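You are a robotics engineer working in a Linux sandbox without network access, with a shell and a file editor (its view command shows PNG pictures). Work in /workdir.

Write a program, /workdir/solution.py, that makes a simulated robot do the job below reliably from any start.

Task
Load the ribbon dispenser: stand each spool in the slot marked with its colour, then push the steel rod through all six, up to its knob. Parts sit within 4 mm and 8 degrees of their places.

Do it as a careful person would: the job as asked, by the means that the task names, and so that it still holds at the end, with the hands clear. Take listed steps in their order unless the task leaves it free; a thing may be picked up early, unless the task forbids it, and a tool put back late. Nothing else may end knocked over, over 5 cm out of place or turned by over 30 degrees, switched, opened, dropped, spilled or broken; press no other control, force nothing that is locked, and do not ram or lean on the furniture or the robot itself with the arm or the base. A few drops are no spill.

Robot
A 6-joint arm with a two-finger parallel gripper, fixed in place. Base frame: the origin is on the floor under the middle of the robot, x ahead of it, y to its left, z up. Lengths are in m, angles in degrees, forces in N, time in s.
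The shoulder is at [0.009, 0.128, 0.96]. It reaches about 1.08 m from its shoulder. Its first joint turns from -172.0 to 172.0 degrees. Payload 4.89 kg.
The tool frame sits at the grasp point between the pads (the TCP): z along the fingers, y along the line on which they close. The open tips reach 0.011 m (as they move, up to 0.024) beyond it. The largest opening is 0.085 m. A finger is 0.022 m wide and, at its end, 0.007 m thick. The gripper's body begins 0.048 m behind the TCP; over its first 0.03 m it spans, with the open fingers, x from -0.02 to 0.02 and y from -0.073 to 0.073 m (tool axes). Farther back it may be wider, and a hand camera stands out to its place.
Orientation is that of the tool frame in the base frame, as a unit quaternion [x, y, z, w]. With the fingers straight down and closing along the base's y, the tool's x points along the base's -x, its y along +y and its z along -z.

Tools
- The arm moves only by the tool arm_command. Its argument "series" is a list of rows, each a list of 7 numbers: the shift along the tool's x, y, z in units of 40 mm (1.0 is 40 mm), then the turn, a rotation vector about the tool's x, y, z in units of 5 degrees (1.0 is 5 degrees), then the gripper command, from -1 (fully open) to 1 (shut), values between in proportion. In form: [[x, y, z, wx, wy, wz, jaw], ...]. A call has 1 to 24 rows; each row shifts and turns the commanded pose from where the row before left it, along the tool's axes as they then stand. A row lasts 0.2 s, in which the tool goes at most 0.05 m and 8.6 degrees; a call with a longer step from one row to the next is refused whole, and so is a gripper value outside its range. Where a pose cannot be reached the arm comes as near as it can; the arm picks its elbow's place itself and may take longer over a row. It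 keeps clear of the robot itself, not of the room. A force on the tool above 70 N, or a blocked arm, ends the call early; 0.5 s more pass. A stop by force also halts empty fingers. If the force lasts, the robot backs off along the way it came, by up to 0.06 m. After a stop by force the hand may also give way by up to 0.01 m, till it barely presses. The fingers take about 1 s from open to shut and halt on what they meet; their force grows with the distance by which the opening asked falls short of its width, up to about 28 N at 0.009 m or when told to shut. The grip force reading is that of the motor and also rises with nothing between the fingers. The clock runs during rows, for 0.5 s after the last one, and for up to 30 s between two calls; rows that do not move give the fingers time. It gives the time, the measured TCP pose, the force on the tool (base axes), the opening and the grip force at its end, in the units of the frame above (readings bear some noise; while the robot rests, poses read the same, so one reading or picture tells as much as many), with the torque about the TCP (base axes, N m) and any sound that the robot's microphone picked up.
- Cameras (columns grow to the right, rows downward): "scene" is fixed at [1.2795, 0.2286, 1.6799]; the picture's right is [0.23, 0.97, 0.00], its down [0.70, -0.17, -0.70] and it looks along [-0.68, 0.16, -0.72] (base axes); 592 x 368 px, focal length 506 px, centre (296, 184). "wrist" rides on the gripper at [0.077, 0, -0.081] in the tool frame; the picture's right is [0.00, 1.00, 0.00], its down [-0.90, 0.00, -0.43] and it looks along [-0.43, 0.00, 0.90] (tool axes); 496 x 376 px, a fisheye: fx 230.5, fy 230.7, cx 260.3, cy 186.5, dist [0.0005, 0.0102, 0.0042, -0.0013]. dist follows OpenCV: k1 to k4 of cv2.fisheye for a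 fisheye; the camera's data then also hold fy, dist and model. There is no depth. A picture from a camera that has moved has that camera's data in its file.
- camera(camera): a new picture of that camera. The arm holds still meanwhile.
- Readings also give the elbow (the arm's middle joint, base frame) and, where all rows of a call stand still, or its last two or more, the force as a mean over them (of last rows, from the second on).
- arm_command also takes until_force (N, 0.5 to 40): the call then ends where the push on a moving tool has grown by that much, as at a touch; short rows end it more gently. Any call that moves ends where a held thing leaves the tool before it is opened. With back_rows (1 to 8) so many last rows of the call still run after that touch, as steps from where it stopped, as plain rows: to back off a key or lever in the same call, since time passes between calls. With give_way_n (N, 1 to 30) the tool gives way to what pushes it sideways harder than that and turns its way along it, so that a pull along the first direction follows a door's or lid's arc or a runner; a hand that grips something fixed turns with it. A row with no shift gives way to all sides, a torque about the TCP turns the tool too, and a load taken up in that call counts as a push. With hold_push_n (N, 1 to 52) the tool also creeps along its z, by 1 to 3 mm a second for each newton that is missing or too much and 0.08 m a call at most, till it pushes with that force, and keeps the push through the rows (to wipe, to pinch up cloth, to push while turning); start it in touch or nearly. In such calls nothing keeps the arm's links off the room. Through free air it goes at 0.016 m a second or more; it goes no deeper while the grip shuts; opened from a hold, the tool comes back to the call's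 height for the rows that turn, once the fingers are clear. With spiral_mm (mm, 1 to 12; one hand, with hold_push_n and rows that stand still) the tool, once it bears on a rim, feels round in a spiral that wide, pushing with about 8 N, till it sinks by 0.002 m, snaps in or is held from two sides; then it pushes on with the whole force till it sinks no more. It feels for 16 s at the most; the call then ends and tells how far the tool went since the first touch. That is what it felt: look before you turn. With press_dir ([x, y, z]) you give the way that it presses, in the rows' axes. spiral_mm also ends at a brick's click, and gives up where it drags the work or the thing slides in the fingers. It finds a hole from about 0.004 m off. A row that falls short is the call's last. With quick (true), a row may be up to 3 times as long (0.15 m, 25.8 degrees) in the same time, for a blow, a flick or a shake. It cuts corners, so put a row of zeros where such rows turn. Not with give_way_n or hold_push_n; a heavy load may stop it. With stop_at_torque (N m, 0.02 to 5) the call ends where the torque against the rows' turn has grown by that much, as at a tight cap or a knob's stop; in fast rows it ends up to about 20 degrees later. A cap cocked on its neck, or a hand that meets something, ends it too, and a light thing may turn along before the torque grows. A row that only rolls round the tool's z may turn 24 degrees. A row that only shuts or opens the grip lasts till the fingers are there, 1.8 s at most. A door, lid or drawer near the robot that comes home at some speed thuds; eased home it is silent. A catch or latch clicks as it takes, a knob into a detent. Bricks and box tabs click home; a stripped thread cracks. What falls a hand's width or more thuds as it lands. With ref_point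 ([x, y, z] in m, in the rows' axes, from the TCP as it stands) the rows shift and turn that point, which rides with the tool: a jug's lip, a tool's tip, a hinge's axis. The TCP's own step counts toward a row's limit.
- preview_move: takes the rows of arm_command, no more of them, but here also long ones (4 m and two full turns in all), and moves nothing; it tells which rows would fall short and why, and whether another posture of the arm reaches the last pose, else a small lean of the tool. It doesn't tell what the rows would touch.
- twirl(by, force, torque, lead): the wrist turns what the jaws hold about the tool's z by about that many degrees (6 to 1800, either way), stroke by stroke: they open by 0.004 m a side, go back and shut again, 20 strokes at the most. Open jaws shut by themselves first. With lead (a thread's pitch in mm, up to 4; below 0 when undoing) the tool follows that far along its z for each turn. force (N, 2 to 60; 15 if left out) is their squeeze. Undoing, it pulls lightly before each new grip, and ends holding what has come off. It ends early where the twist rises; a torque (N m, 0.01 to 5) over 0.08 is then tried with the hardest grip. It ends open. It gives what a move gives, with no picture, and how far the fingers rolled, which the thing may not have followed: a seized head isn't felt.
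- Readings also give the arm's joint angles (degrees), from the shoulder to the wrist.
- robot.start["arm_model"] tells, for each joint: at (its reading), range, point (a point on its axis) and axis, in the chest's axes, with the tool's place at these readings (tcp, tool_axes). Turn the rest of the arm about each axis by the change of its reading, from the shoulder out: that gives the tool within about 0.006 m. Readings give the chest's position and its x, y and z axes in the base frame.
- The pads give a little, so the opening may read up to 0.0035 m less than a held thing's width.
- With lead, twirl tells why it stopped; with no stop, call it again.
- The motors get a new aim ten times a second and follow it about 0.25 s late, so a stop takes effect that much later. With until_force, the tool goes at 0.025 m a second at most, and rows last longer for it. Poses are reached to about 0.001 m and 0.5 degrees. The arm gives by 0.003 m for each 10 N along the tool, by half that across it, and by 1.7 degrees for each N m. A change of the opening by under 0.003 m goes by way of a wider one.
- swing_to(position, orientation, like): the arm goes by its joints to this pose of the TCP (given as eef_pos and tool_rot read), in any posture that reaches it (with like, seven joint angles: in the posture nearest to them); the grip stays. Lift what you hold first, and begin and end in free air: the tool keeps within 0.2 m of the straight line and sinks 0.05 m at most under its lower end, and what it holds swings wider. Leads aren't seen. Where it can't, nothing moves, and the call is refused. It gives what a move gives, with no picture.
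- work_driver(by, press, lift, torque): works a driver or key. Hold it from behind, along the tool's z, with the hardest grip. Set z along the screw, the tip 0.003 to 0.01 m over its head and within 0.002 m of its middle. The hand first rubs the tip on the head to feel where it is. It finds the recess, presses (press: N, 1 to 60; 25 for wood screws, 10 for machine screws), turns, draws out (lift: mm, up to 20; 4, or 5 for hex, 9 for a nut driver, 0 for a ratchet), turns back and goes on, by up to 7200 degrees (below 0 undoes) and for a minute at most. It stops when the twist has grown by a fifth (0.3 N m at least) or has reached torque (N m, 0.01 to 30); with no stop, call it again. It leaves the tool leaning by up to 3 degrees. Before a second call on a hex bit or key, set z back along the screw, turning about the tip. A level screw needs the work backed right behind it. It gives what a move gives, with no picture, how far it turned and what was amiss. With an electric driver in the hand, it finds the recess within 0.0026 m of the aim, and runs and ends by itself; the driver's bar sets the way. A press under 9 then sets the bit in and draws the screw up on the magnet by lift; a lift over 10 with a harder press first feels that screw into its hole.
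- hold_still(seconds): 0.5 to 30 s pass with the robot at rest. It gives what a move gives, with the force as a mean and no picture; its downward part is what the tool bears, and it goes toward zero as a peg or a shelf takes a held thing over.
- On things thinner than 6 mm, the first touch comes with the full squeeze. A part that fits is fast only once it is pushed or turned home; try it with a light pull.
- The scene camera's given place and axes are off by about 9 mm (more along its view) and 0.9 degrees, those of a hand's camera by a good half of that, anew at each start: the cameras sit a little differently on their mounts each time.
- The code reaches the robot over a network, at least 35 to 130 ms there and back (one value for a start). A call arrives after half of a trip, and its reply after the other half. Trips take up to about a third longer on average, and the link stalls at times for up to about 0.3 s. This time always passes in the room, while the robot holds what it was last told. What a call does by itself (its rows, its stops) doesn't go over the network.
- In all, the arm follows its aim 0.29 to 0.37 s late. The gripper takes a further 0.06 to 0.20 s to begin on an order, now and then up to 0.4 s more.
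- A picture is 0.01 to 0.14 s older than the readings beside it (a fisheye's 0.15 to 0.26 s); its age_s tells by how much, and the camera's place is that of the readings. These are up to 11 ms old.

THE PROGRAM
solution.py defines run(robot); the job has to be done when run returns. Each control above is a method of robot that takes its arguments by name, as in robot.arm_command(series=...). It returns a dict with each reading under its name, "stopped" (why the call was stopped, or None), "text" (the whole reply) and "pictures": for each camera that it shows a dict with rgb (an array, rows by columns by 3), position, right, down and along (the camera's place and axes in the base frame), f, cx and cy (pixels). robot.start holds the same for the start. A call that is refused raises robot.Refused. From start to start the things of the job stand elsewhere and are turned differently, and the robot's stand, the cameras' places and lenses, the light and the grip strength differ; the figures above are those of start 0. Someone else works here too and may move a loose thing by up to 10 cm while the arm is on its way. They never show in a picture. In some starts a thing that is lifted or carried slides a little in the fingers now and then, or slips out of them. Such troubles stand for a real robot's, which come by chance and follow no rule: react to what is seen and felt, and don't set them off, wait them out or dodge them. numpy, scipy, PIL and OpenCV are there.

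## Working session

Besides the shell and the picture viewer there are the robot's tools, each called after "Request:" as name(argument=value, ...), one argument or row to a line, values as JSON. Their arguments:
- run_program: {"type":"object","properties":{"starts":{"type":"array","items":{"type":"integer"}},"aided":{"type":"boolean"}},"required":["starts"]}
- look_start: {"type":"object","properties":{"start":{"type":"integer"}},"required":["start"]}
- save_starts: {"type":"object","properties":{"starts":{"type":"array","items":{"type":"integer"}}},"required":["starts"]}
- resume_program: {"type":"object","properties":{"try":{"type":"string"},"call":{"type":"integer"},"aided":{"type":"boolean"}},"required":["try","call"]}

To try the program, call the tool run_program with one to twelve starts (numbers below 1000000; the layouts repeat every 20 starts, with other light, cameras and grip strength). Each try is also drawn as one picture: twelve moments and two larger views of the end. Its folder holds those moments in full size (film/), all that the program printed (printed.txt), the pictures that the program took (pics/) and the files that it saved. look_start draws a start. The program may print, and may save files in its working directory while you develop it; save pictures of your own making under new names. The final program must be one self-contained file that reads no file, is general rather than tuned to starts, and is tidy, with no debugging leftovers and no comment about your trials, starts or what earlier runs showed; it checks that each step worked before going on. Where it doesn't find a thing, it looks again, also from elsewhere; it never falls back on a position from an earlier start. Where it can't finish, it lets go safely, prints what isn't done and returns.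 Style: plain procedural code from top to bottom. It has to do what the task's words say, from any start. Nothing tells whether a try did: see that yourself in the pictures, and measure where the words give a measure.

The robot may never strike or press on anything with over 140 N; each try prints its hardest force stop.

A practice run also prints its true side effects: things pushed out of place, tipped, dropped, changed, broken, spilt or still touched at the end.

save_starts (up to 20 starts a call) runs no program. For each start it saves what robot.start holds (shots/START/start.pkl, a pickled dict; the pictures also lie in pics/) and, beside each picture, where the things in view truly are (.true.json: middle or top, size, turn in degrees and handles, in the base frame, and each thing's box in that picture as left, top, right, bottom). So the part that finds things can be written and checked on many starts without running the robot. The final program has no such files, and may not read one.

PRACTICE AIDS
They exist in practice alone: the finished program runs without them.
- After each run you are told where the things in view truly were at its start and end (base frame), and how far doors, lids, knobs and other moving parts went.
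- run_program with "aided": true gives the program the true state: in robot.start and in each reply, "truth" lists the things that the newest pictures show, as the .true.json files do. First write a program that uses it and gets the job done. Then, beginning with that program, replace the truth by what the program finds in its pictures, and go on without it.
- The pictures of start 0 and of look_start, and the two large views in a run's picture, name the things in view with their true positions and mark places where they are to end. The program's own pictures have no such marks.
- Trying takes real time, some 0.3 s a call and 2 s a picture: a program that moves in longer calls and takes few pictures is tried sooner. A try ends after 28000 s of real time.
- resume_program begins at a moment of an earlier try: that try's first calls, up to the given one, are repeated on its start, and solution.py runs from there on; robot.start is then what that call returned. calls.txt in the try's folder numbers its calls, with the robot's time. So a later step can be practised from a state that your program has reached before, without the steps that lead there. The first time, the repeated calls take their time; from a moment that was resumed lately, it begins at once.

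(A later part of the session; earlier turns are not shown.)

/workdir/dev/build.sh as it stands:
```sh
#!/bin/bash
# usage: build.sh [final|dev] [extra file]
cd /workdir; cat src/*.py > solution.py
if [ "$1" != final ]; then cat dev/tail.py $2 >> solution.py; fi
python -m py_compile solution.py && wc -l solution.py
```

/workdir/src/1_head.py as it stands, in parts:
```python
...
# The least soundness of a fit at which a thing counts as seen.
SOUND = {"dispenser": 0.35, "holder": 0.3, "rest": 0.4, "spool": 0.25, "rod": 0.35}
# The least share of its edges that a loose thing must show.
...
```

```bash
cd /workdir && cat src/3_motion.py src/4_find.py
```

```text
# ---------------------------------------------------------------- the arm

def hand_axes(yaw, pitch=0.0):
    """Fingers down. The camera sits on the side opposite the yaw; a pitch above 0 leans the tips its way."""
    return turn("z", yaw) @ np.diag([-1.0, 1.0, -1.0]) @ turn("y", pitch)


def tool_pose():
    reading = state["reading"]
    return np.array(reading["eef_pos"]), Rotation.from_quat(reading["tool_rot"]).as_matrix()


def middle_yaw(position):
    """The hand's yaw at this place when the last joint is at the middle of its range."""
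    return np.degrees(np.arctan2(position[1], position[0])) - 10


def hand_yaw(pose):
    return wrap(np.degrees(np.arctan2(-pose[1][0, 1], pose[1][1, 1])), middle_yaw(pose[0]), 360)


def slack(hand):
    """How much farther the arm could stretch with the hand at this pose."""
    wrist = point(hand, 0, 0, -HAND_LENGTH) - state["base"]
    bearing = np.arctan2(wrist[1], wrist[0]) - np.arcsin(min(1, WRIST_OFFSETS[0] / np.linalg.norm(wrist[:2])))
    side = turn("z", np.degrees(bearing))[:, 1]
    forearm_end = wrist - WRIST_OFFSETS[0] * side - WRIST_OFFSETS[1] * unit(np.cross(hand[1][:, 2], side))
    return ARM_LENGTH - np.linalg.norm(forearm_end)


def at_height(position, height):
    return np.array([position[0], position[1], state["table"] + height])


def command(robot, steps, **options):
    """Runs steps (m and degrees) and keeps track of the commanded pose, about which the readings scatter."""
    jaw = float(np.clip(1 - 2 * state["opening"] / 0.085, -1, 1))
    rows = [[*map(float, step[:3] / 0.04), *map(float, step[3:] / 5), jaw] for step in steps]
    state["reading"] = robot.arm_command(series=rows, **options)
    stopped = state["reading"]["stopped"]
    for step in steps:
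        state["aim"] = nudged(state["aim"], step)
    miss = difference(state["aim"], tool_pose())
    if stopped or np.linalg.norm(miss[:3]) > 0.004 or np.linalg.norm(miss[3:]) > 2:
        state.update(aim=tool_pose(), moves=1)
    elif np.any(steps):
        state["moves"] = min(state["moves"] + 1, 12)
        state["aim"] = nudged(state["aim"], miss / state["moves"])
    return stopped


def set_opening(robot, opening):
    state["opening"] = opening
    command(robot, np.zeros((1, 6)))
    return state["reading"]["finger_gap"]


def move(robot, target, speed=0.18, **options):
    """Moves in a straight line and tells whether the move ran to its end."""
    start = state["aim"]
    shift, swing = target[0] - start[0], hand_yaw(target) - hand_yaw(start)
    lean = Rotation.from_matrix((turn("z", swing) @ start[1]).T @ target[1]).as_rotvec(degrees=True)
    count = max(1, np.linalg.norm(shift) / (0.2 * speed), np.hypot(swing, np.linalg.norm(lean)) / 7.5)
    shares = np.ones(int(np.ceil(count))) if options else np.r_[0.4, np.ones(int(count)), 0.5, 0.2, 0.07]
    steps, last = [], start
    for part in np.cumsum(shares) / shares.sum():
        pose = (start[0] + part * shift,
                turn("z", part * swing) @ start[1] @ Rotation.from_rotvec(part * lean, degrees=True).as_matrix())
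        steps.append(difference(last, pose))
        last = pose
    steps += [np.zeros(6)] * 2
    stopped = any(command(robot, steps[first:first + 24], **options) for first in range(0, len(steps), 24))
    return not stopped and np.linalg.norm(tool_pose()[0] - target[0]) < 0.01


def rise(robot, height=CARRY_HEIGHT, speed=0.12):
    position, axes = state["aim"]
    return position[2] > state["table"] + height - 0.003 or move(robot, (at_height(position, height), axes), speed)


def travel(robot, target, speed=0.18):
    """Goes up and then across to this pose, or to the place over it at carrying height."""
    height = max(target[0][2] - state["table"], CARRY_HEIGHT)
    return rise(robot) and move(robot, (at_height(target[0], height), target[1]), speed)


def lower(robot, target, force=5):
    """Comes down on a pose from above, by feel; tells how far short of it the hand ended."""
    if travel(robot, raised(target, 0.04), 0.12):
        move(robot, target, 0.022, until_force=force)
    return np.linalg.norm(tool_pose()[0] - target[0])


def look(robot):
    return make_view(robot.camera(camera="wrist")["pictures"]["wrist"], state["reading"])


def look_at(robot, place, yaw, pitch, distance):
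    """A view of a place from this distance, or from as near to there as the arm gets with ease."""
    axes = hand_axes(yaw, pitch)
    position = place - axes @ (CAMERA_PLACE + distance * CAMERA_AXES[:, 2])
    position[2] = max(position[2], state["table"] + CARRY_HEIGHT)
    position[:2] *= max(1, 0.36 / np.linalg.norm(position[:2]))
    while slack((position, axes)) < 0.02:
        position[:2] *= 0.99
    if not (travel(robot, (position, axes)) or travel(robot, (position, axes))) and state["reading"]["stopped"]:
        raise Unfinished("the arm was stopped on its way to a viewpoint")
    return look(robot)


def hand_for(pose):
    """The hand's pose that brings the held thing to this pose."""
    return compose(pose, relative(state["held"], (np.zeros(3), np.eye(3))))


def holds(width):
    return state["opening"] == 0 and abs(state["reading"]["finger_gap"] - width) < 0.004


def grip(robot, hand, thing, opening, width):
    """Lowers the hand and shuts it on a thing, which the fingers centre; tells whether they hold it."""
    state["opening"] = opening
    if lower(robot, hand) < 0.006:
        set_opening(robot, 0)
        offset, axes = relative(tool_pose(), thing)
        state["held"] = offset * (1, 0, 1), axes
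    if not holds(width):
        state["failed grips"].append(hand)
        set_opening(robot, opening)
    return holds(width)


# ---------------------------------------------------------------- finding the things

def seat_pose(colour):
    return shifted(state["dispenser"], slot_x(state["labels"].index(colour)), 0, AXIS_HEIGHT)


def holder_place(x):
    return np.array([x, 0, HOLDER_AXIS_HEIGHT]), np.eye(3)


def stocked_holder(stock):
    return holder_model() + [s for colour, x in stock for s in placed(spool_model(colour), holder_place(x))]


def stand_model(name):
    """The model of the dispenser, the spools' holder or the rod's rest, with what is known to be on it."""
    if name == "dispenser":
        return dispenser_model(state["labels"]) + [
            s for colour in state["loaded"]
            for s in placed(spool_model(colour), relative(state["dispenser"], seat_pose(colour)))]
    if name == "holder":
        return stocked_holder(state["stock"].items() if "stock" in state else [("label", slot_x(i)) for i in range(6)])
    return rest_model() + (placed(rod_model(), ROD_IN_REST) if state["rod at rest"] else [])


def scenery():
    """The solids of all three stands where they were last seen."""
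    return [solid for name in STANDS for solid in placed(stand_model(name), state[name])]


def overviews(robot, middle):
    """Views from high over this place, then from around it."""
    for dx, dy, yaw in ((0, 0, 90), (0.12, 0.08, 60), (-0.12, 0.08, 110), (0, -0.12, 90), (0.3, 0, 0), (0, 0.2, 90)):
        yield look_at(robot, at_height(middle + (dx, dy, 0), 0), yaw, 15, 0.38)


def landmarks(name):
    """The patches that give a stand away: their tints, size, height and possible places along the stand."""
    if name == "dispenser":
        return [(("wood", "label"), 0.09, 0.03, (-0.03, 0, 0.03))]
    if name == "rest":
        return [(("wood",), 0.05, 0.015, (-0.03, 0, 0.03)), (("black",), 0.025, 0.02, (0.088,))]
    if "stock" not in state:
        return [(("blue",), 0.035, 0.05, [slot_x(slot) for slot in range(3)])]
    return [((colour,), 0.035, 0.05, (x,)) for colour, x in state["stock"].items()][:3]


def spot_stand(view, name):
    """The rough pose of a stand if this view shows it."""
    guesses = [(at_height(place - x * turn("z", yaw)[:, 0], 0), turn("z", yaw))
               for tints, size, height, offsets in landmarks(name)
               for place in patches(view, tints, state["table"] + height, size, 3)
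               for x in offsets for yaw in range(0, 360, 20)]
    guesses = [guess for guess in guesses
               if visible(view, np.array([point(guess, x, 0, 0.02) for x in (-0.04, 0, 0.04)])).all()]
    pose, sound = best_fit([view], stand_model(name), guesses, (0.016, 0.016, state["doubt"], 0, 0, 11))
    return pose if sound > SOUND[name] else None


def find_stand(robot, name, middle):
    for view in overviews(robot, middle):
        pose = spot_stand(view, name)
        if pose is not None:
            state[name] = pose
            return
    raise Unfinished(f"the {name} was not found")


def follow_stand(view, name, others=()):
    """Updates a stand's pose from a close view; tells whether it is still about where it was."""
    model = stand_model(name)
    pose = at_height(state[name][0], 0), state[name][1]
    pose, _ = search([view], model, pose, (0.014, 0.014, 0, 0, 0, 6), others)
    pose = refine([view], model, pose, (0.003, 0.003, 0, 0, 0, 2), others)
    if soundness([view], model, pose, others) < SOUND[name]:
        return False
    change = difference(state[name], pose)
    slight = np.linalg.norm(change[:3]) < 0.002 and abs(change[5]) < 1
    state[name] = nudged(state[name], 0.35 * change) if slight else pose
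    return True


def inspect_stand(robot, name, swing=0):
    """Looks closely at a stand, after searching for it if it is not where it was."""
    for _ in range(3):
        pose = state[name]
        view = look_at(robot, at_height(pose[0], 0.03), wrap(heading(pose), 20, 180) + swing, 15, 0.21)
        if follow_stand(view, name):
            return view
        find_stand(robot, name, pose[0])
    raise Unfinished(f"the {name} could not be made out")


def survey(robot):
    """Finds the three stands, beginning where the scene camera is aimed."""
    scene = robot.start["pictures"]["scene"]
    eye, along = np.array(scene["position"]), np.array(scene["along"])
    for view in overviews(robot, eye + along * (state["table"] - eye[2]) / along[2]):
        for name in STANDS:
            if state.get(name) is None:
                state[name] = spot_stand(view, name)
        missing = [name for name in STANDS if state[name] is None]
        if not missing:
            return
    raise Unfinished("not found: " + ", ".join(missing))


def study_dispenser(robot):
    """Reads the labels and measures the dispenser's pose, the table's height and the camera's mount."""
    middle, yaw = at_height(state["dispenser"][0], 0.03), wrap(heading(state["dispenser"]), 20, 180)
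    views = [look_at(robot, middle, yaw + 90, 25, 0.19)]
    guesses = [nudged(state["dispenser"], np.array([0, 0, 0, 0, 0, flip])) for flip in (0, 180)]
    pose, _ = best_fit(views, dispenser_model(), guesses, (0.02, 0.02, 0.015, 0, 0, 6))
    pose = refine(views, dispenser_model(), pose, (0.01, 0.01, 0.01, 0, 0, 5))
    labels, clearness = read_colours(views[0], pose, -0.030, 0.026)
    if clearness < 0.3:
        return False
    model = dispenser_model(labels)
    views += [look_at(robot, point(pose, x, y, 0.03), yaw + swing, pitch, 0.18) for x, y, swing, pitch in (
        (0, 0, 150, 0), (0.09, 0, 90, -12), (-0.09, 0, 90, 5), (0, 0, 0, 25), (0, 0.08, -30, 0), (0, -0.08, 0, 0))]
    fits = [search([view], model, pose, (0.018, 0.018, 0.008, 0, 0, 3)) for view in views]
    if min(rating for _, rating in fits) < 0.45:
        return False
    poses = [refine([view], model, fit[0], (0.01, 0.01, 0.01, 0, 0, 3)) for view, fit in zip(views, fits)]
    pose, scatter = fit_mount(views, model, poses)
    if scatter > 0.8 or min(soundness([view], model, pose) for view in views) < SOUND["dispenser"]:
        state["mount"] = np.zeros(6)
        return False
    state.update(dispenser=pose, labels=labels, table=pose[0][2], doubt=0)
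    return True


def study_holder(robot):
    """Reads which spool stands where in the holder."""
    view = inspect_stand(robot, "holder")
    colours, clearness = read_colours(view, state["holder"], 0, HOLDER_AXIS_HEIGHT + 0.0255)
    if clearness < 0.3:
        return False
    state["stock"] = {colour: slot_x(slot) for slot, colour in enumerate(colours)}
    return True


def find_loose(robot, name, likely):
    """The pose of the rod or of the spool of a colour, however it lies, and the two views that show it.

    It is sought at the likely poses and wherever its tint shows, beginning under the hand.
    """
    if name == "rod":
        model, tint, size, middle = rod_model(), "black", 0.025, -0.05
        attitudes = [(yaw, 0) for yaw in range(0, 360, 12)]
        heights, spread = (0.012, 0.04, 0.07), np.array([0.008, 0.008, 0.014, 0, 16, 7])
    else:
        model, tint, size, middle = spool_model(name), name, 0.045, 0
        attitudes = [(0, 90)] + [(yaw, 0) for yaw in range(0, 180, 30)] + [(yaw, 45) for yaw in range(0, 360, 45)]
        heights, spread = (0.012, 0.03, 0.05, 0.07), np.array([0.011, 0.011, 0.011, 0, 22, 20])
    turns, others = [turn("z", yaw) @ turn("y", tilt) for yaw, tilt in attitudes], scenery()

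    def fit(views, guesses):
        guesses = [guess for guess in guesses if visible(views[0], guess[0][None])[0]]
        if not guesses:
            return None, 0
        pose, _ = best_fit(views, model, guesses, spread, others)
        pose = refine(views, model, search(views, model, pose, spread / 3, others)[0], spread / 3, others)
        if pose[0][2] < state["table"] + 0.005 - 0.015 * (len(views) == 1):
            return None, 0
        return pose, (min(support(view, model, pose, others) for view in views)
                      * ramp(coverage(views, model, pose, tint, others), 0.2, 0.45)
                      * ramp(rate(views, model, pose, others)[0], 0.05, 0.25))

    for view in overviews(robot, tool_pose()[0]):
        eye = camera_pose(view)[0]
        leads = [fit([view], likely)] + [
            fit([view], [(place + (eye - place) * (height - 0.03) / (eye - place)[2], axes)
                         for height in heights for axes in turns])
            for place in patches(view, (tint,), state["table"] + 0.03, size, 10)]
        for lead, merit in sorted(leads, key=lambda entry: -entry[1])[:3]:
            if merit < LEAST_SUPPORT / 2:
                break
            views = [look_at(robot, point(lead, middle, 0, 0), yaw, 0, 0.22) for yaw in (110, 0)]
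            way = unit(eye - lead[0])
            pose, merit = fit(views, [(lead[0] + way * nearer, axes)
                                      for nearer in (-0.03, -0.015, 0, 0.015, 0.03) for axes in [lead[1]] + turns])
            if merit > LEAST_SUPPORT:
                return pose, views
    raise Unfinished("the rod was not found" if name == "rod" else f"the {name} spool was not found")


def bareness(views, points):
    """How surely the views show bare table under each of these points, from 0 to 1."""
    ground = points * (1, 1, 0) + state["table"] * UP
    pixels = [project(view, ground) for view in views]
    return np.max([sample(cv2.erode(view["maps"]["table"], np.ones((11, 11))), at[None])[0] * in_frame(view, at)
                   for view, at in zip(views, pixels)], axis=0)


def choose_hand(options, opening, views):
    """Of options (cost, the hand's pose, ...), the cheapest one that leaves the hand room and has not failed."""
    bulk = [box("hidden", (0, 0, -0.15), (0.04, 0.045, 0.07)), box("hidden", (0.07, 0, -0.095), (0.035, 0.025, 0.025))]
    hull = np.vstack([outline(solid, UP, 0.009)[0] for solid in hand_model(opening)]
                     + [outline(solid, UP, 0.025)[0] for solid in bulk])
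    solids, best = scenery(), (np.inf, None)
    for option in sorted(options, key=lambda entry: entry[0]):
        cost, hand = option[:2]
        if cost >= best[0]:
            break
        points = hand[0] + hull @ hand[1].T
        heights = points[:, 2] - state["table"]
        room = min(heights.min() + 0.003, distances(np.vstack([points, points + 0.02 * UP]), solids).min())
        cost += 1000 * max(0, 0.002 - room) + 1000 * max(0, 0.012 - slack(raised(hand, 0.07)))
        cost += 0.1 * max(0, abs(hand_yaw(hand) - middle_yaw(hand[0])) - 150)
        cost += sum(3 for failed in state["failed grips"]
                    if np.linalg.norm(difference(failed, hand) / np.repeat((0.02, 25), 3)) < 1)
        if hand[1][2, 2] > -0.87:
            cost += 0.03 * np.sum((1 - bareness(views, points)) * (heights < 0.06))
        if cost < best[0]:
            best = cost, option
    return best[1][1:]
```

```bash
cd /workdir && cat src/5_spools.py src/6_rod.py src/7_run.py
```

```text
# ---------------------------------------------------------------- the spools

def holds_spool():
    return holds(2 * SPOOL_RADIUS)


def spool_in_slot(view, colour, slot):
    """The exact pose of the spool of this colour, if the view shows it standing at about this pose."""
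    model = spool_model(colour)
    others = [solid for solid in scenery() if np.linalg.norm(solid["pose"][0] - slot[0]) > 0.005]
    guesses = slot, search([view], model, slot, (0.0015, 0, 0, 0, 0, 0), others)[0]
    fits = [refine([view], model, guess, (0.001, 0.0003, 0, 0, 0, 0), others) for guess in guesses]
    share, spool = max(((support(view, model, fit, others), fit) for fit in fits), key=lambda entry: entry[0])
    return spool if share > 0.45 and coverage([view], model, spool, colour, others) > 0.22 else None


def find_in_holder(robot, colour):
    """The spool's pose and a view of it, if it still stands at its place in the holder."""
    for _ in range(3):
        spool = compose(state["holder"], holder_place(state["stock"][colour]))
        travel(robot, (spool[0], hand_axes(wrap(heading(spool), 20, 180))))
        view = look(robot)
        if follow_stand(view, "holder"):
            break
        view = inspect_stand(robot, "holder")
    spool = spool_in_slot(view, colour, compose(state["holder"], holder_place(state["stock"].pop(colour))))
    return (spool, [view]) if spool else None


def follow_dispenser(view, spool):
    """Updates the dispenser's pose from its own edges, past the loaded spools and one more at this pose."""
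    spools = [spool] + [seat_pose(colour) for colour in state["loaded"]]
    return follow_stand(view, "dispenser", [solid for pose in spools for solid in placed(spool_hull(), pose)])


def grasp_spool(robot, spool, views):
    """Takes a spool across its diameter and lifts it; tells whether it is in the hand."""
    options = []
    for end in (0, 180):
        for roll in range(0, 360, 15):
            faced = turned(turned(spool, "z", end), "x", roll)
            for tilt, offset in ((0, 0), (20, 0), (-20, 0), (38, 0), (-38, 0), (38, -0.005), (-38, 0.005)):
                hand = shifted(turned(shifted(faced, offset, 0, 0), "y", tilt), 0, 0, -SPOOL_DEPTH)
                lean = np.degrees(np.arccos(np.clip(-hand[1][2, 2], -1, 1)))
                if lean < 57:
                    cost = lean / 30 + 2 * (tilt != 0) + 50 * abs(offset) + max(0, -hand[1][:2, 2] @ hand[0][:2])
                    options.append((cost + abs(hand_yaw(hand) - 20) / 200, hand, faced))
    hand, spool = choose_hand(options, SPOOL_OPENING, views)
    grip(robot, hand, spool, SPOOL_OPENING, 2 * SPOOL_RADIUS)
    rise(robot, max(CARRY_HEIGHT, hand[0][2] - state["table"] + 0.04), 0.06)
    return holds_spool()


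def check_spool_in_hand(view, colour):
    """Updates the held spool's pose in the hand from a view; it may have slid toward the finger tips."""
    model, spool = spool_model(colour), compose(view["tool"], state["held"])
    fits = [refine([view], model, raised(spool, -slide), (0.0007, 0.0003, 0.001, 0, 1.5, 0), reaches=(2, 2))
            for slide in (0, 0.0025, 0.005, 0.0075)]
    ratings = [rate([view], model, fit)[0] - 0.02 * index for index, fit in enumerate(fits)]
    change = difference(spool, fits[int(np.argmax(ratings))])
    slid = np.linalg.norm(change[:3]) > 0.003 or abs(change[4]) > 3
    state["held"] = nudged(state["held"], change if slid else change * (0.6, 0, 0.4, 0, 0, 0))


def carry_spool(robot, colour):
    """Brings the held spool over its slot; gives the pose that it is to take there, or None if it was lost."""
    def seat():
        return seat_pose(colour)[0], hand_axes(wrap(heading(state["dispenser"]), 20, 180))

    for _ in range(3):
        travel(robot, hand_for(seat()), 0.12)
        if not holds_spool():
            return None
        view = look(robot)
        check_spool_in_hand(view, colour)
        if follow_dispenser(view, compose(view["tool"], state["held"])):
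            return seat()
        find_stand(robot, "dispenser", state["dispenser"][0])
    raise Unfinished("the dispenser could not be made out")


def seat_spool(robot, seat):
    """Lowers the held spool into its slot and lets go once it is down; tells whether it did."""
    for shift in (0, 0.0025, -0.0025, 0.005, -0.005):
        hand = hand_for(shifted(seat, shift, 0, 0))
        if move(robot, raised(hand, 0.021), 0.022, until_force=6):
            move(robot, hand, 0.012, until_force=9, give_way_n=2)
        if not holds_spool():
            break
        if tool_pose()[0][2] < hand[0][2] + 0.005:
            set_opening(robot, SPOOL_OPENING)
            return rise(robot)
        move(robot, raised(state["aim"], 0.008), 0.03)
    return False


def stand_on_table(robot):
    """Stands the held spool on its rim on a bare part of the table, to be taken anew."""
    here = tool_pose()[0]
    views = [look_at(robot, at_height(here, 0), yaw, 0, 0.26) for yaw in (90, 0)]
    if not holds_spool():
        return
    ring = np.array([turn("z", angle)[:, 0] * radius for angle in range(0, 360, 20) for radius in (0.02, 0.045, 0.07)])
    options = []
    for dx in np.arange(-0.24, 0.25, 0.03):
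        for dy in np.arange(-0.24, 0.25, 0.03):
            place = at_height(here + (dx, dy, 0), SPOOL_RADIUS)
            cost = 20 * (1 - bareness(views, place + ring).mean()) + 3 * np.hypot(dx, dy)
            if 0.42 < np.linalg.norm(place[:2]) < 0.9:
                options += [(cost, hand_for((place, hand_axes(yaw)))) for yaw in (0, 45, 90, -45, 135)]
    lower(robot, raised(choose_hand(options, SPOOL_OPENING, views)[0], -0.003), 3)
    set_opening(robot, SPOOL_OPENING)
    rise(robot, speed=0.06)


def empty_places():
    """The poses of spools in the empty slots of the holder and of the dispenser."""
    return ([compose(state["holder"], holder_place(x)) for x in map(slot_x, range(6))
             if x not in state["stock"].values()]
            + [seat_pose(colour) for colour in COLOURS if colour not in state["loaded"]])


def load_spool(robot, colour):
    for _ in range(10):
        state["opening"] = SPOOL_OPENING
        found = find_in_holder(robot, colour) if colour in state["stock"] else None
        spool, views = found or find_loose(robot, colour, empty_places())
        offset, axes = relative(seat_pose(colour), spool)
        if np.linalg.norm(offset) < 0.004 and abs(axes[0, 0]) > np.cos(np.radians(8)):
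            break
        if not grasp_spool(robot, spool, views):
            continue
        seat = carry_spool(robot, colour) if abs(slope(state["held"])) < 12 else None
        if seat and abs(slope(state["held"])) < 12 and seat_spool(robot, seat):
            view = look(robot)
            if not follow_dispenser(view, seat_pose(colour)):
                view = inspect_stand(robot, "dispenser")
            if spool_in_slot(view, colour, seat_pose(colour)):
                break
        elif holds_spool():
            stand_on_table(robot)
    else:
        raise Unfinished(f"the {colour} spool could not be put into its slot")
    state["loaded"].append(colour)


# ---------------------------------------------------------------- the rod

def holds_rod():
    return holds(KNOB_WIDTH)


def rod_on_axis(gap):
    """The rod's pose on the dispenser's axis, with this gap between its knob and the end plate."""
    return shifted(state["dispenser"], PLATE_X + KNOB_REACH + gap, 0, AXIS_HEIGHT)


def knob_gap(rod):
    """The gap between knob and end plate if the rod is in the entry hole, else None."""
    hole = relative(rod, rod_on_axis(-KNOB_REACH))[0]
    inside = np.hypot(hole[1], hole[2]) < 0.007 and -ROD_REACH < hole[0] < 0
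    return -hole[0] - KNOB_REACH if inside else None


def find_in_rest(robot):
    """The rod's pose and two views of it, if it still lies in its rest."""
    views = [inspect_stand(robot, "rest", 90)]
    state["rod at rest"] = False
    model, rod = rod_model(), compose(state["rest"], ROD_IN_REST)
    views.append(look_at(robot, point(rod, -0.06, 0, 0), heading(rod), 15, 0.2))
    rod, _ = search(views, model, rod, (0.006, 0.001, 0, 0, 0, 0.5), scenery())
    rod = refine(views, model, rod, (0.003, 0.001, 0, 0, 0, 0.5), scenery())
    return (rod, views) if soundness(views[1:], model, rod, scenery()) > SOUND["rod"] else None


def rolled_clear(rod, views, opening=ROD_OPENING):
    """The hand's pose for the rod at this pose, rolled about it for room and reach, and the rod's."""
    rod = rod[0], turn("z", heading(rod)) @ turn("y", -slope(rod))
    rods = [(abs(roll) / 30, turned(rod, "x", roll)) for roll in range(-40, 41, 10)]
    return choose_hand([(cost, hand_for(rolled), rolled) for cost, rolled in rods], opening, views)


def grasp_rod(robot, rod, views):
    """Takes the rod by its knob, leaning toward its tip if the arm needs that to reach the start of the push."""
    start = rod_on_axis(ROD_REACH) if knob_gap(rod) is None else rod
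    for lean in (0, 12, 24):
        overhang = (rod[0][2] - state["table"] - 0.0015 - 0.011 * np.sin(np.radians(lean))) / np.cos(np.radians(lean))
        state["held"] = max(ROD_DEPTH, tip_reach(0.02) - overhang) * UP, turn("y", lean) @ hand_axes(0)
        if max(slack(hand_for(turned(start, "x", roll))) for roll in (-20, 20)) > 0.035:
            break
    return grip(robot, *rolled_clear(rod, views), ROD_OPENING, KNOB_WIDTH)


def rake_rod(robot, rod, views):
    """Draws a rod that lies too tight for a grip out along its axis, with the shut fingers behind its knob."""
    rise(robot)
    state.update(opening=0, held=(np.array([-0.028, 0, tip_reach(0) + 0.001]), hand_axes(0)))
    if lower(robot, rolled_clear(rod, views, 0)[0], 3) < 0.008:
        move(robot, raised(state["aim"], 0.001), 0.01)
        position, axes = state["aim"]
        move(robot, (position + 0.04 * turn("z", heading(rod))[:, 0], axes), 0.02, until_force=5)


def check_rod_in_hand(robot):
    """Looks whether the held rod has sagged and where the dispenser is; gives the view."""
    for _ in range(3):
        view = look_at(robot, point(state["dispenser"], 0.14, 0, 0.03), heading(state["dispenser"]), 15, 0.18)
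        rod = refine([view], rod_model(), compose(view["tool"], state["held"]), (0, 0.0003, 0, 0, 3, 1))
        sag = -difference(state["held"], relative(view["tool"], rod))[4]
        if sag > 1.3:
            state["held"] = turned(state["held"], "y", -sag)
        if follow_stand(view, "dispenser", placed(rod_model(), rod, "hidden")):
            return view
        find_stand(robot, "dispenser", state["dispenser"][0])
    raise Unfinished("the dispenser could not be made out")


def enter_rod(robot):
    """Carries the held rod to the entry hole and feels its tip into it; tells whether it is in."""
    outside = ROD_REACH - KNOB_REACH + 0.008
    for sag in (0, 1.8, -1.8, 3.6, 0):
        rise(robot, speed=0.06)
        view = check_rod_in_hand(robot) if holds_rod() else None
        if not holds_rod():
            break
        held = state["held"]
        state["held"] = turned(held, "y", -sag)
        hand, rod = rolled_clear(rod_on_axis(outside), [view])
        if lower(robot, hand, 3) < 0.003:
            if move(robot, hand_for(shifted(rod, -0.022, 0, 0)), 0.008, until_force=3):
                state["held"] = relative(hand, rod_on_axis(outside))
                return True
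            move(robot, hand, 0.03)
        state["held"] = held
    return False


def push_rod(robot):
    """Pushes the entered rod on and lets go of it, or draws it out again if it sticks early."""
    gap = relative(rod_on_axis(0), compose(tool_pose(), state["held"]))[0][0]
    last_gap = -0.002 if abs(slope(state["held"])) < 9 else 0.014
    move(robot, hand_for(rod_on_axis(gap)), 0.02, until_force=8)
    for _ in range(3):
        if holds_rod():
            move(robot, hand_for(rod_on_axis(last_gap)), 0.02, until_force=7)
        gap = relative(rod_on_axis(0), compose(tool_pose(), state["held"]))[0][0]
        if gap < 0.03 or not holds_rod():
            set_opening(robot, ROD_OPENING)
            move(robot, raised(shifted(state["aim"], -0.003, 0, 0), 0.003), 0.03)
            return
        move(robot, hand_for(rod_on_axis(gap + 0.008)), 0.03)
    move(robot, hand_for(rod_on_axis(ROD_REACH)), 0.04)


def put_rod_back(robot):
    travel(robot, hand_for(compose(state["rest"], ROD_IN_REST)), 0.12)
    if holds_rod():
        view = look(robot)
        follow_stand(view, "rest", placed(rod_model(), compose(view["tool"], state["held"]), "hidden"))
        lower(robot, rolled_clear(compose(state["rest"], ROD_IN_REST), [view])[0])
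    set_opening(robot, ROD_OPENING)


def find_in_dispenser(robot):
    """The rod's pose and a view of it, if it is in the dispenser about where the hand left it."""
    gap = relative(rod_on_axis(0), compose(tool_pose(), state["held"]))[0][0]
    view = look_at(robot, rod_on_axis(-0.008)[0], wrap(heading(state["dispenser"]), 20, 180) + 90, 15, 0.19)
    if not follow_stand(view, "dispenser"):
        view = inspect_stand(robot, "dispenser", 90)
    rod, _ = search([view], rod_model(), rod_on_axis(gap), (0.01, 0.001, 0, 0, 0, 0), scenery())
    rod = refine([view], rod_model(), rod, (0.003, 0.001, 0, 0, 0, 0), scenery())
    return (rod, [view]) if soundness([view], rod_model(), rod, scenery()) > SOUND["rod"] else None


def thread_rod(robot):
    """Takes the rod and pushes it in, with a new grip whenever need be, until its knob is seen at the end plate."""
    state["opening"] = 0.085
    found, misses, setbacks = find_in_rest(robot), 0, 0
    for _ in range(20):
        rod, views = found or find_loose(robot, "rod", [compose(state["rest"], ROD_IN_REST), rod_on_axis(0)])
        gap, entered = knob_gap(rod), False
        if gap is not None and gap < 0.002:
            return
        if gap is None and misses > 1:
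            rake_rod(robot, rod, views)
            misses = 1
        elif grasp_rod(robot, rod, views):
            entered, misses = gap is not None or enter_rod(robot), 0
        else:
            misses += 1
        if entered:
            push_rod(robot)
        if holds_rod():
            put_rod_back(robot)
            entered, setbacks = False, setbacks + 1
        if setbacks > 3:
            break
        rise(robot)
        state["opening"] = 0.085
        found = find_in_dispenser(robot) if entered else None
    raise Unfinished("the rod could not be pushed home")


# ---------------------------------------------------------------- the job

def do_job(robot):
    survey(robot)
    for name, study in (("dispenser", study_dispenser), ("holder", study_holder)):
        for _ in range(4):
            if study(robot):
                break
            find_stand(robot, name, state[name][0])
        else:
            raise Unfinished(f"the colours on the {name} could not be read")
    for _ in range(3):
        # White goes first: it is hard to see in the grey holder once its neighbours are gone.
        for colour in sorted(state["labels"], key=lambda label: label != "white"):
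            if colour not in state["loaded"]:
                load_spool(robot, colour)
        view = inspect_stand(robot, "dispenser", 90)
        state["loaded"] = [colour for colour in COLOURS if spool_in_slot(view, colour, seat_pose(colour))]
        if len(state["loaded"]) == len(COLOURS):
            return thread_rod(robot)
    raise Unfinished("the spools do not stay in their slots")


def let_go(robot):
    """Puts down whatever is in the hand and takes the hand clear."""
    if holds_spool():
        stand_on_table(robot)
    elif holds_rod() and knob_gap(compose(tool_pose(), state["held"])) is None:
        put_rod_back(robot)
    set_opening(robot, min(0.085, state["reading"]["finger_gap"] + 0.01))
    rise(robot, 0.2)


def run(robot):
    state.clear()
    state.update({"reading": robot.start, "opening": 0.085, "mount": np.zeros(6), "table": NOMINAL_TABLE_HEIGHT,
                  "doubt": 0.012, "labels": (), "loaded": [], "failed grips": [], "rod at rest": True})
    state.update(aim=tool_pose(), moves=12,
                 base=np.add(robot.start["chest position"], robot.start["arm_model"]["point"][0]))
    try:
        do_job(robot)
        print("Done: six spools stand in their slots and the rod is in up to its knob.")
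    except (Unfinished, robot.Refused) as reason:
        left = [f"{colour} spool" for colour in COLOURS if colour not in state["loaded"]] + ["rod"]
        print(f"Not done ({reason}). Not in place: {', '.join(left)}.")
    try:
        let_go(robot)
    except (Unfinished, robot.Refused) as reason:
        print(f"The hand could not be taken clear ({reason}).")
```

```bash
cd /workdir && cat dev/tail.py dev/drops.py dev/resume.py dev/lib.py dev/ed.py dev/events.sh dev/show.sh
```

```text
import pickle as _pk, time as _time, traceback as _tb, sys as _sys
_run=run
def run(robot):
    out=open('out.txt','w'); log=[]; T={}
    np.set_printoptions(precision=1,suppress=True,linewidth=250)
    def P(*a): print(*a,file=out,flush=True)
    def fmt(x):
        if isinstance(x,tuple) and len(x)==2 and getattr(x[1],'shape',0)==(3,3): return f"<{x[0]*1000} {heading(x):.1f} {slope(x):.1f}>"
        if isinstance(x,(tuple,list)): return '('+', '.join(fmt(y) for y in x[:8])+')'
        if isinstance(x,dict): return '{}'
        if isinstance(x,(float,np.floating)): return f'{x:.3f}'
        return str(x)[:60]
    def caller():
        f=_sys._getframe(2);n=[]
        while f and f.f_code.co_name!='run':
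            if f.f_code.co_name not in('w','<genexpr>','command','<listcomp>'): n.append(f.f_code.co_name)
            f=f.f_back
        return '<'.join(n[:3])
    def wrapf(name):
        f=globals()[name]
        def w(*a,**k):
            t=_time.process_time();r=f(*a,**k)
            P(f"  {name}({','.join(x for x in a if isinstance(x,str))}) [{caller()}] -> {fmt(r)} {_time.process_time()-t:.1f}s", fmt(state[a[1]]) if name=='follow_stand' else fmt(state['held']) if name in('check_spool_in_hand','grip','check_rod_in_hand') else '');return r
        globals()[name]=w
    for n in _TRACE:
        if n in globals(): wrapf(n)
    class R:
        Refused=robot.Refused; start=robot.start
        def __getattr__(s,n): return getattr(robot,n)
        def arm_command(s,**k):
            c=caller()
            r=_hook(robot,c,k,P) or robot.arm_command(**k)
            tg=None;f=_sys._getframe(1)
            while f and tg is None:
                if f.f_code.co_name=='move': tg=f.f_locals['target']
                f=f.f_back
            snd=[l for l in r['text'].split('\n') if 'sound' in l or 'heard' in l]
            P(f"t{r['t']} {c} n{len(k['series'])} {np.array(r['eef_pos'])*1000} err{(np.array(r['eef_pos'])-tg[0])*1000 if tg else ''} F{r.get('mean force') or r['ft_force']} gap{r['finger_gap']*1000:.1f}",'STOP '+r['stopped'][:70] if r['stopped'] else '',*snd)
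            return r
        def camera(s,**k):
            r=robot.camera(**k);c=caller()
            log.append((state['reading'],r,c,{k:(v.copy() if hasattr(v,'copy') else v) for k,v in state.items() if k not in('reading','before')}))
            P(f'PIC {len(log)-1} {c}')
            for t in r.get('truth',[]):
                n=t['name']
                if any(q in n for q in('spool','rod','ribbon disp')):
                    if n not in T or np.abs(np.subtract(T[n]['centre'],t['centre'])).max()>.0011 or T[n]['tilt']!=t['tilt']:
                        P('     TRUE',n,t['centre'],t['yaw'],t['tilt'],'tool',relative(tool_pose(),(np.array(t['centre']),np.eye(3)))[0]*1000);T[n]=t
            return r
    try: _run(R())
    except Exception: P(_tb.format_exc()); print('CRASH')
    finally: _pk.dump(log,open('log.pkl','wb'))
_TRACE='soundness follow_stand spot_stand read_colours fit_mount check_spool_in_hand spool_in_slot seat_spool grasp_spool find_loose find_in_rest find_in_dispenser knob_gap stand_on_table grasp_rod check_rod_in_hand enter_rod push_rod put_rod_back load_spool choose_hand rake_rod grip'.split()
def _hook(robot,c,k,P): return None

_D={}
def _hook(robot,c,k,P):
    if 'rng' not in _D:
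        _D['rng']=np.random.default_rng(int(robot.start['pictures']['scene']['rgb'].sum())%100000);_D['n']={'s':0,'r':0}
    rng=_D['rng']
    kind='s' if holds_spool() else 'r' if holds_rod() else None
    S=k['series']
    if not kind or len(k)>1 or len(S)<6: return None
    if 'rise' in c or _D['n'][kind]>=(2 if kind=='s' else 1) or (_D['n'][kind] and rng.random()>0.3): return None
    _D['n'][kind]+=1
    i=int(rng.integers(2,len(S)-2));jaw=1-2*(state['reading']['finger_gap']+0.007)/0.085
    P('FAKE DROP STOP',kind,c,i,len(S))
    robot.arm_command(series=S[:i]+[r[:6]+[jaw] for r in S[i:i+2]])
    r=robot.arm_command(series=[[0]*6+[1]])
    r=dict(r);r['stopped']='stopped in row 1: the held thing left the tool';return r
# usage: resume.py run_dir pic_index out_file -> writes state restore code; prints the arm call to resume from
import sys,pickle,base64,re
d,i,o=sys.argv[1],int(sys.argv[2]),sys.argv[3]
L=pickle.load(open(d+'/log.pkl','rb'));st=L[i][3]
cams=[l for l in open(d+'/calls.txt') if 'camera' in l]
print('resume at call',int(re.match(r'\s*(\d+)',cams[i]).group(1))-1, L[i][2])
open(o,'w').write(f'''
import base64 as _b64
def _restore(robot):
    state.clear();state.update(_pk.loads(_b64.b64decode({base64.b64encode(pickle.dumps(st))!r})));state["reading"]=robot.start
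''')
import sys,pickle,glob,time; sys.path.insert(0,'/workdir/dev')
from mont import mont
for _f in sorted(glob.glob('/workdir/src/*.py')): exec(compile(open(_f).read(),_f,'exec'))
np.set_printoptions(precision=2,suppress=True,linewidth=220)
state['mount']=np.zeros(6);state['table']=.705
def load(d):
    out=[]
    for a,b,t,*st in pickle.load(open(d+'/log.pkl','rb')):
        if 'wrist' not in b['pictures']:continue
        v=make_view(b['pictures']['wrist'],a);v['tag']=t;v['T']={x['name']:x for x in b.get('truth',[])};v['r']=a;v['st']=st[0] if st else None;out.append(v)
    return out
def draw(v,solids,others=(),s=2,crop=None):
    im=cv2.resize((255*(v['rgb']/255)**.75).astype(np.uint8)[...,::-1],None,fx=s,fy=s,interpolation=cv2.INTER_CUBIC)
    if solids:
        P=borders(v,solids,others,(.4,),3)[0]
        for q in project(v,P): cv2.circle(im,tuple(np.round((q+.5)*s-.5).astype(int)),0 if s<2 else 1,(255,0,255),-1)
    if crop: im=im[int(crop[1]*s):int(crop[3]*s),int(crop[0]*s):int(crop[2]*s)]
    return im
def true_disp(v):
    d=v['T']['ribbon dispenser'];return np.array(d['centre'])-UP*.028,turn('z',d['yaw'])
def mk(e):
    a,b,t,st=e;v=make_view(b['pictures']['wrist'],a);v['tag']=t;v['T']={x['name']:x for x in b.get('truth',[])};v['r']=a;v['st']=st;return v
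def raw(r): return pickle.load(open(f'/workdir/runs/{r}/log.pkl','rb'))
def truth_at(L,i):
    T={}
    for e in L[:i+1]:T.update({x['name']:x for x in e[1].get('truth',[])})
    return T
import re
def sub(f,*pairs):
    s=open(f).read()
    for a,b in zip(pairs[::2],pairs[1::2]):
        assert a in s,(f,a)
        s=s.replace(a,b)
    open(f,'w').write(s)
def func(f,name,new):
    s=open(f).read();a=s.index('def '+name+'(');m=re.search(r'\n(def |# ----)',s[a:]);b=a+m.start()+1 if m else len(s)
    open(f,'w').write(s[:a]+(new.strip('\n')+'\n\n\n' if new else '')+s[b:])
H,VI,M,F,S,R,J=['/workdir/src/'+n for n in('1_head.py','2_vision.py','3_motion.py','4_find.py','5_spools.py','6_rod.py','7_run.py')]
#!/bin/bash
# events.sh run_prefix : unusual events only
cd /workdir
for d in runs/$1*; do echo "== $d"; grep -n 'STOP\|-> False\|spool_in_slot.*-> None\|find_loose(\|stand_on_table(\|put_rod_back(\|rake_rod(\|Traceback\|Error\|sound:\|heard\|thud\|knob_gap() \[thread_rod.*-> [-0-9]' $d/out.txt | grep -v 'soundness' | sed 's/STOP stopped in/STOP/; s/: the force on the tool changed.*//; s/  */ /g; s/move<//' | cut -c1-150 | head -${2:-14}; done
#!/bin/bash
# show.sh run_dir from_regex [n]
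sed -n "/$2/,\$p" /workdir/runs/$1/out.txt | grep -v 'soundness\|best_fit' | sed 's/STOP stopped in/STOP/; s/: the force on the tool changed.*//; s/ \[[a-z_<]*\] ->/ ->/; s/  */ /g; s/move<//' | cut -c1-135 | head -${3:-60}
```

```bash
cd /workdir && grep -n 'SOUND\[' src/*.py | cut -c1-140; sed -i 's/ "spool": 0.25,//' src/1_head.py && dev/build.sh final && awk 'length>120' solution.py | wc -l && grep -n 'open(\|pickle\|truth' solution.py
```

```text
src/4_find.py:57:    return pose if sound > SOUND[name] else None
src/4_find.py:75:    if soundness([view], model, pose, others) < SOUND[name]:
src/4_find.py:126:    if scatter > 0.8 or min(soundness([view], model, pose) for view in views) < SOUND["dispenser"]:
src/6_rod.py:27:    return (rod, views) if soundness(views[1:], model, rod, scenery()) > SOUND["rod"] else None
src/6_rod.py:126:    return (rod, [view]) if soundness([view], rod_model(), rod, scenery()) > SOUND["rod"] else None
1226 solution.py
0
```

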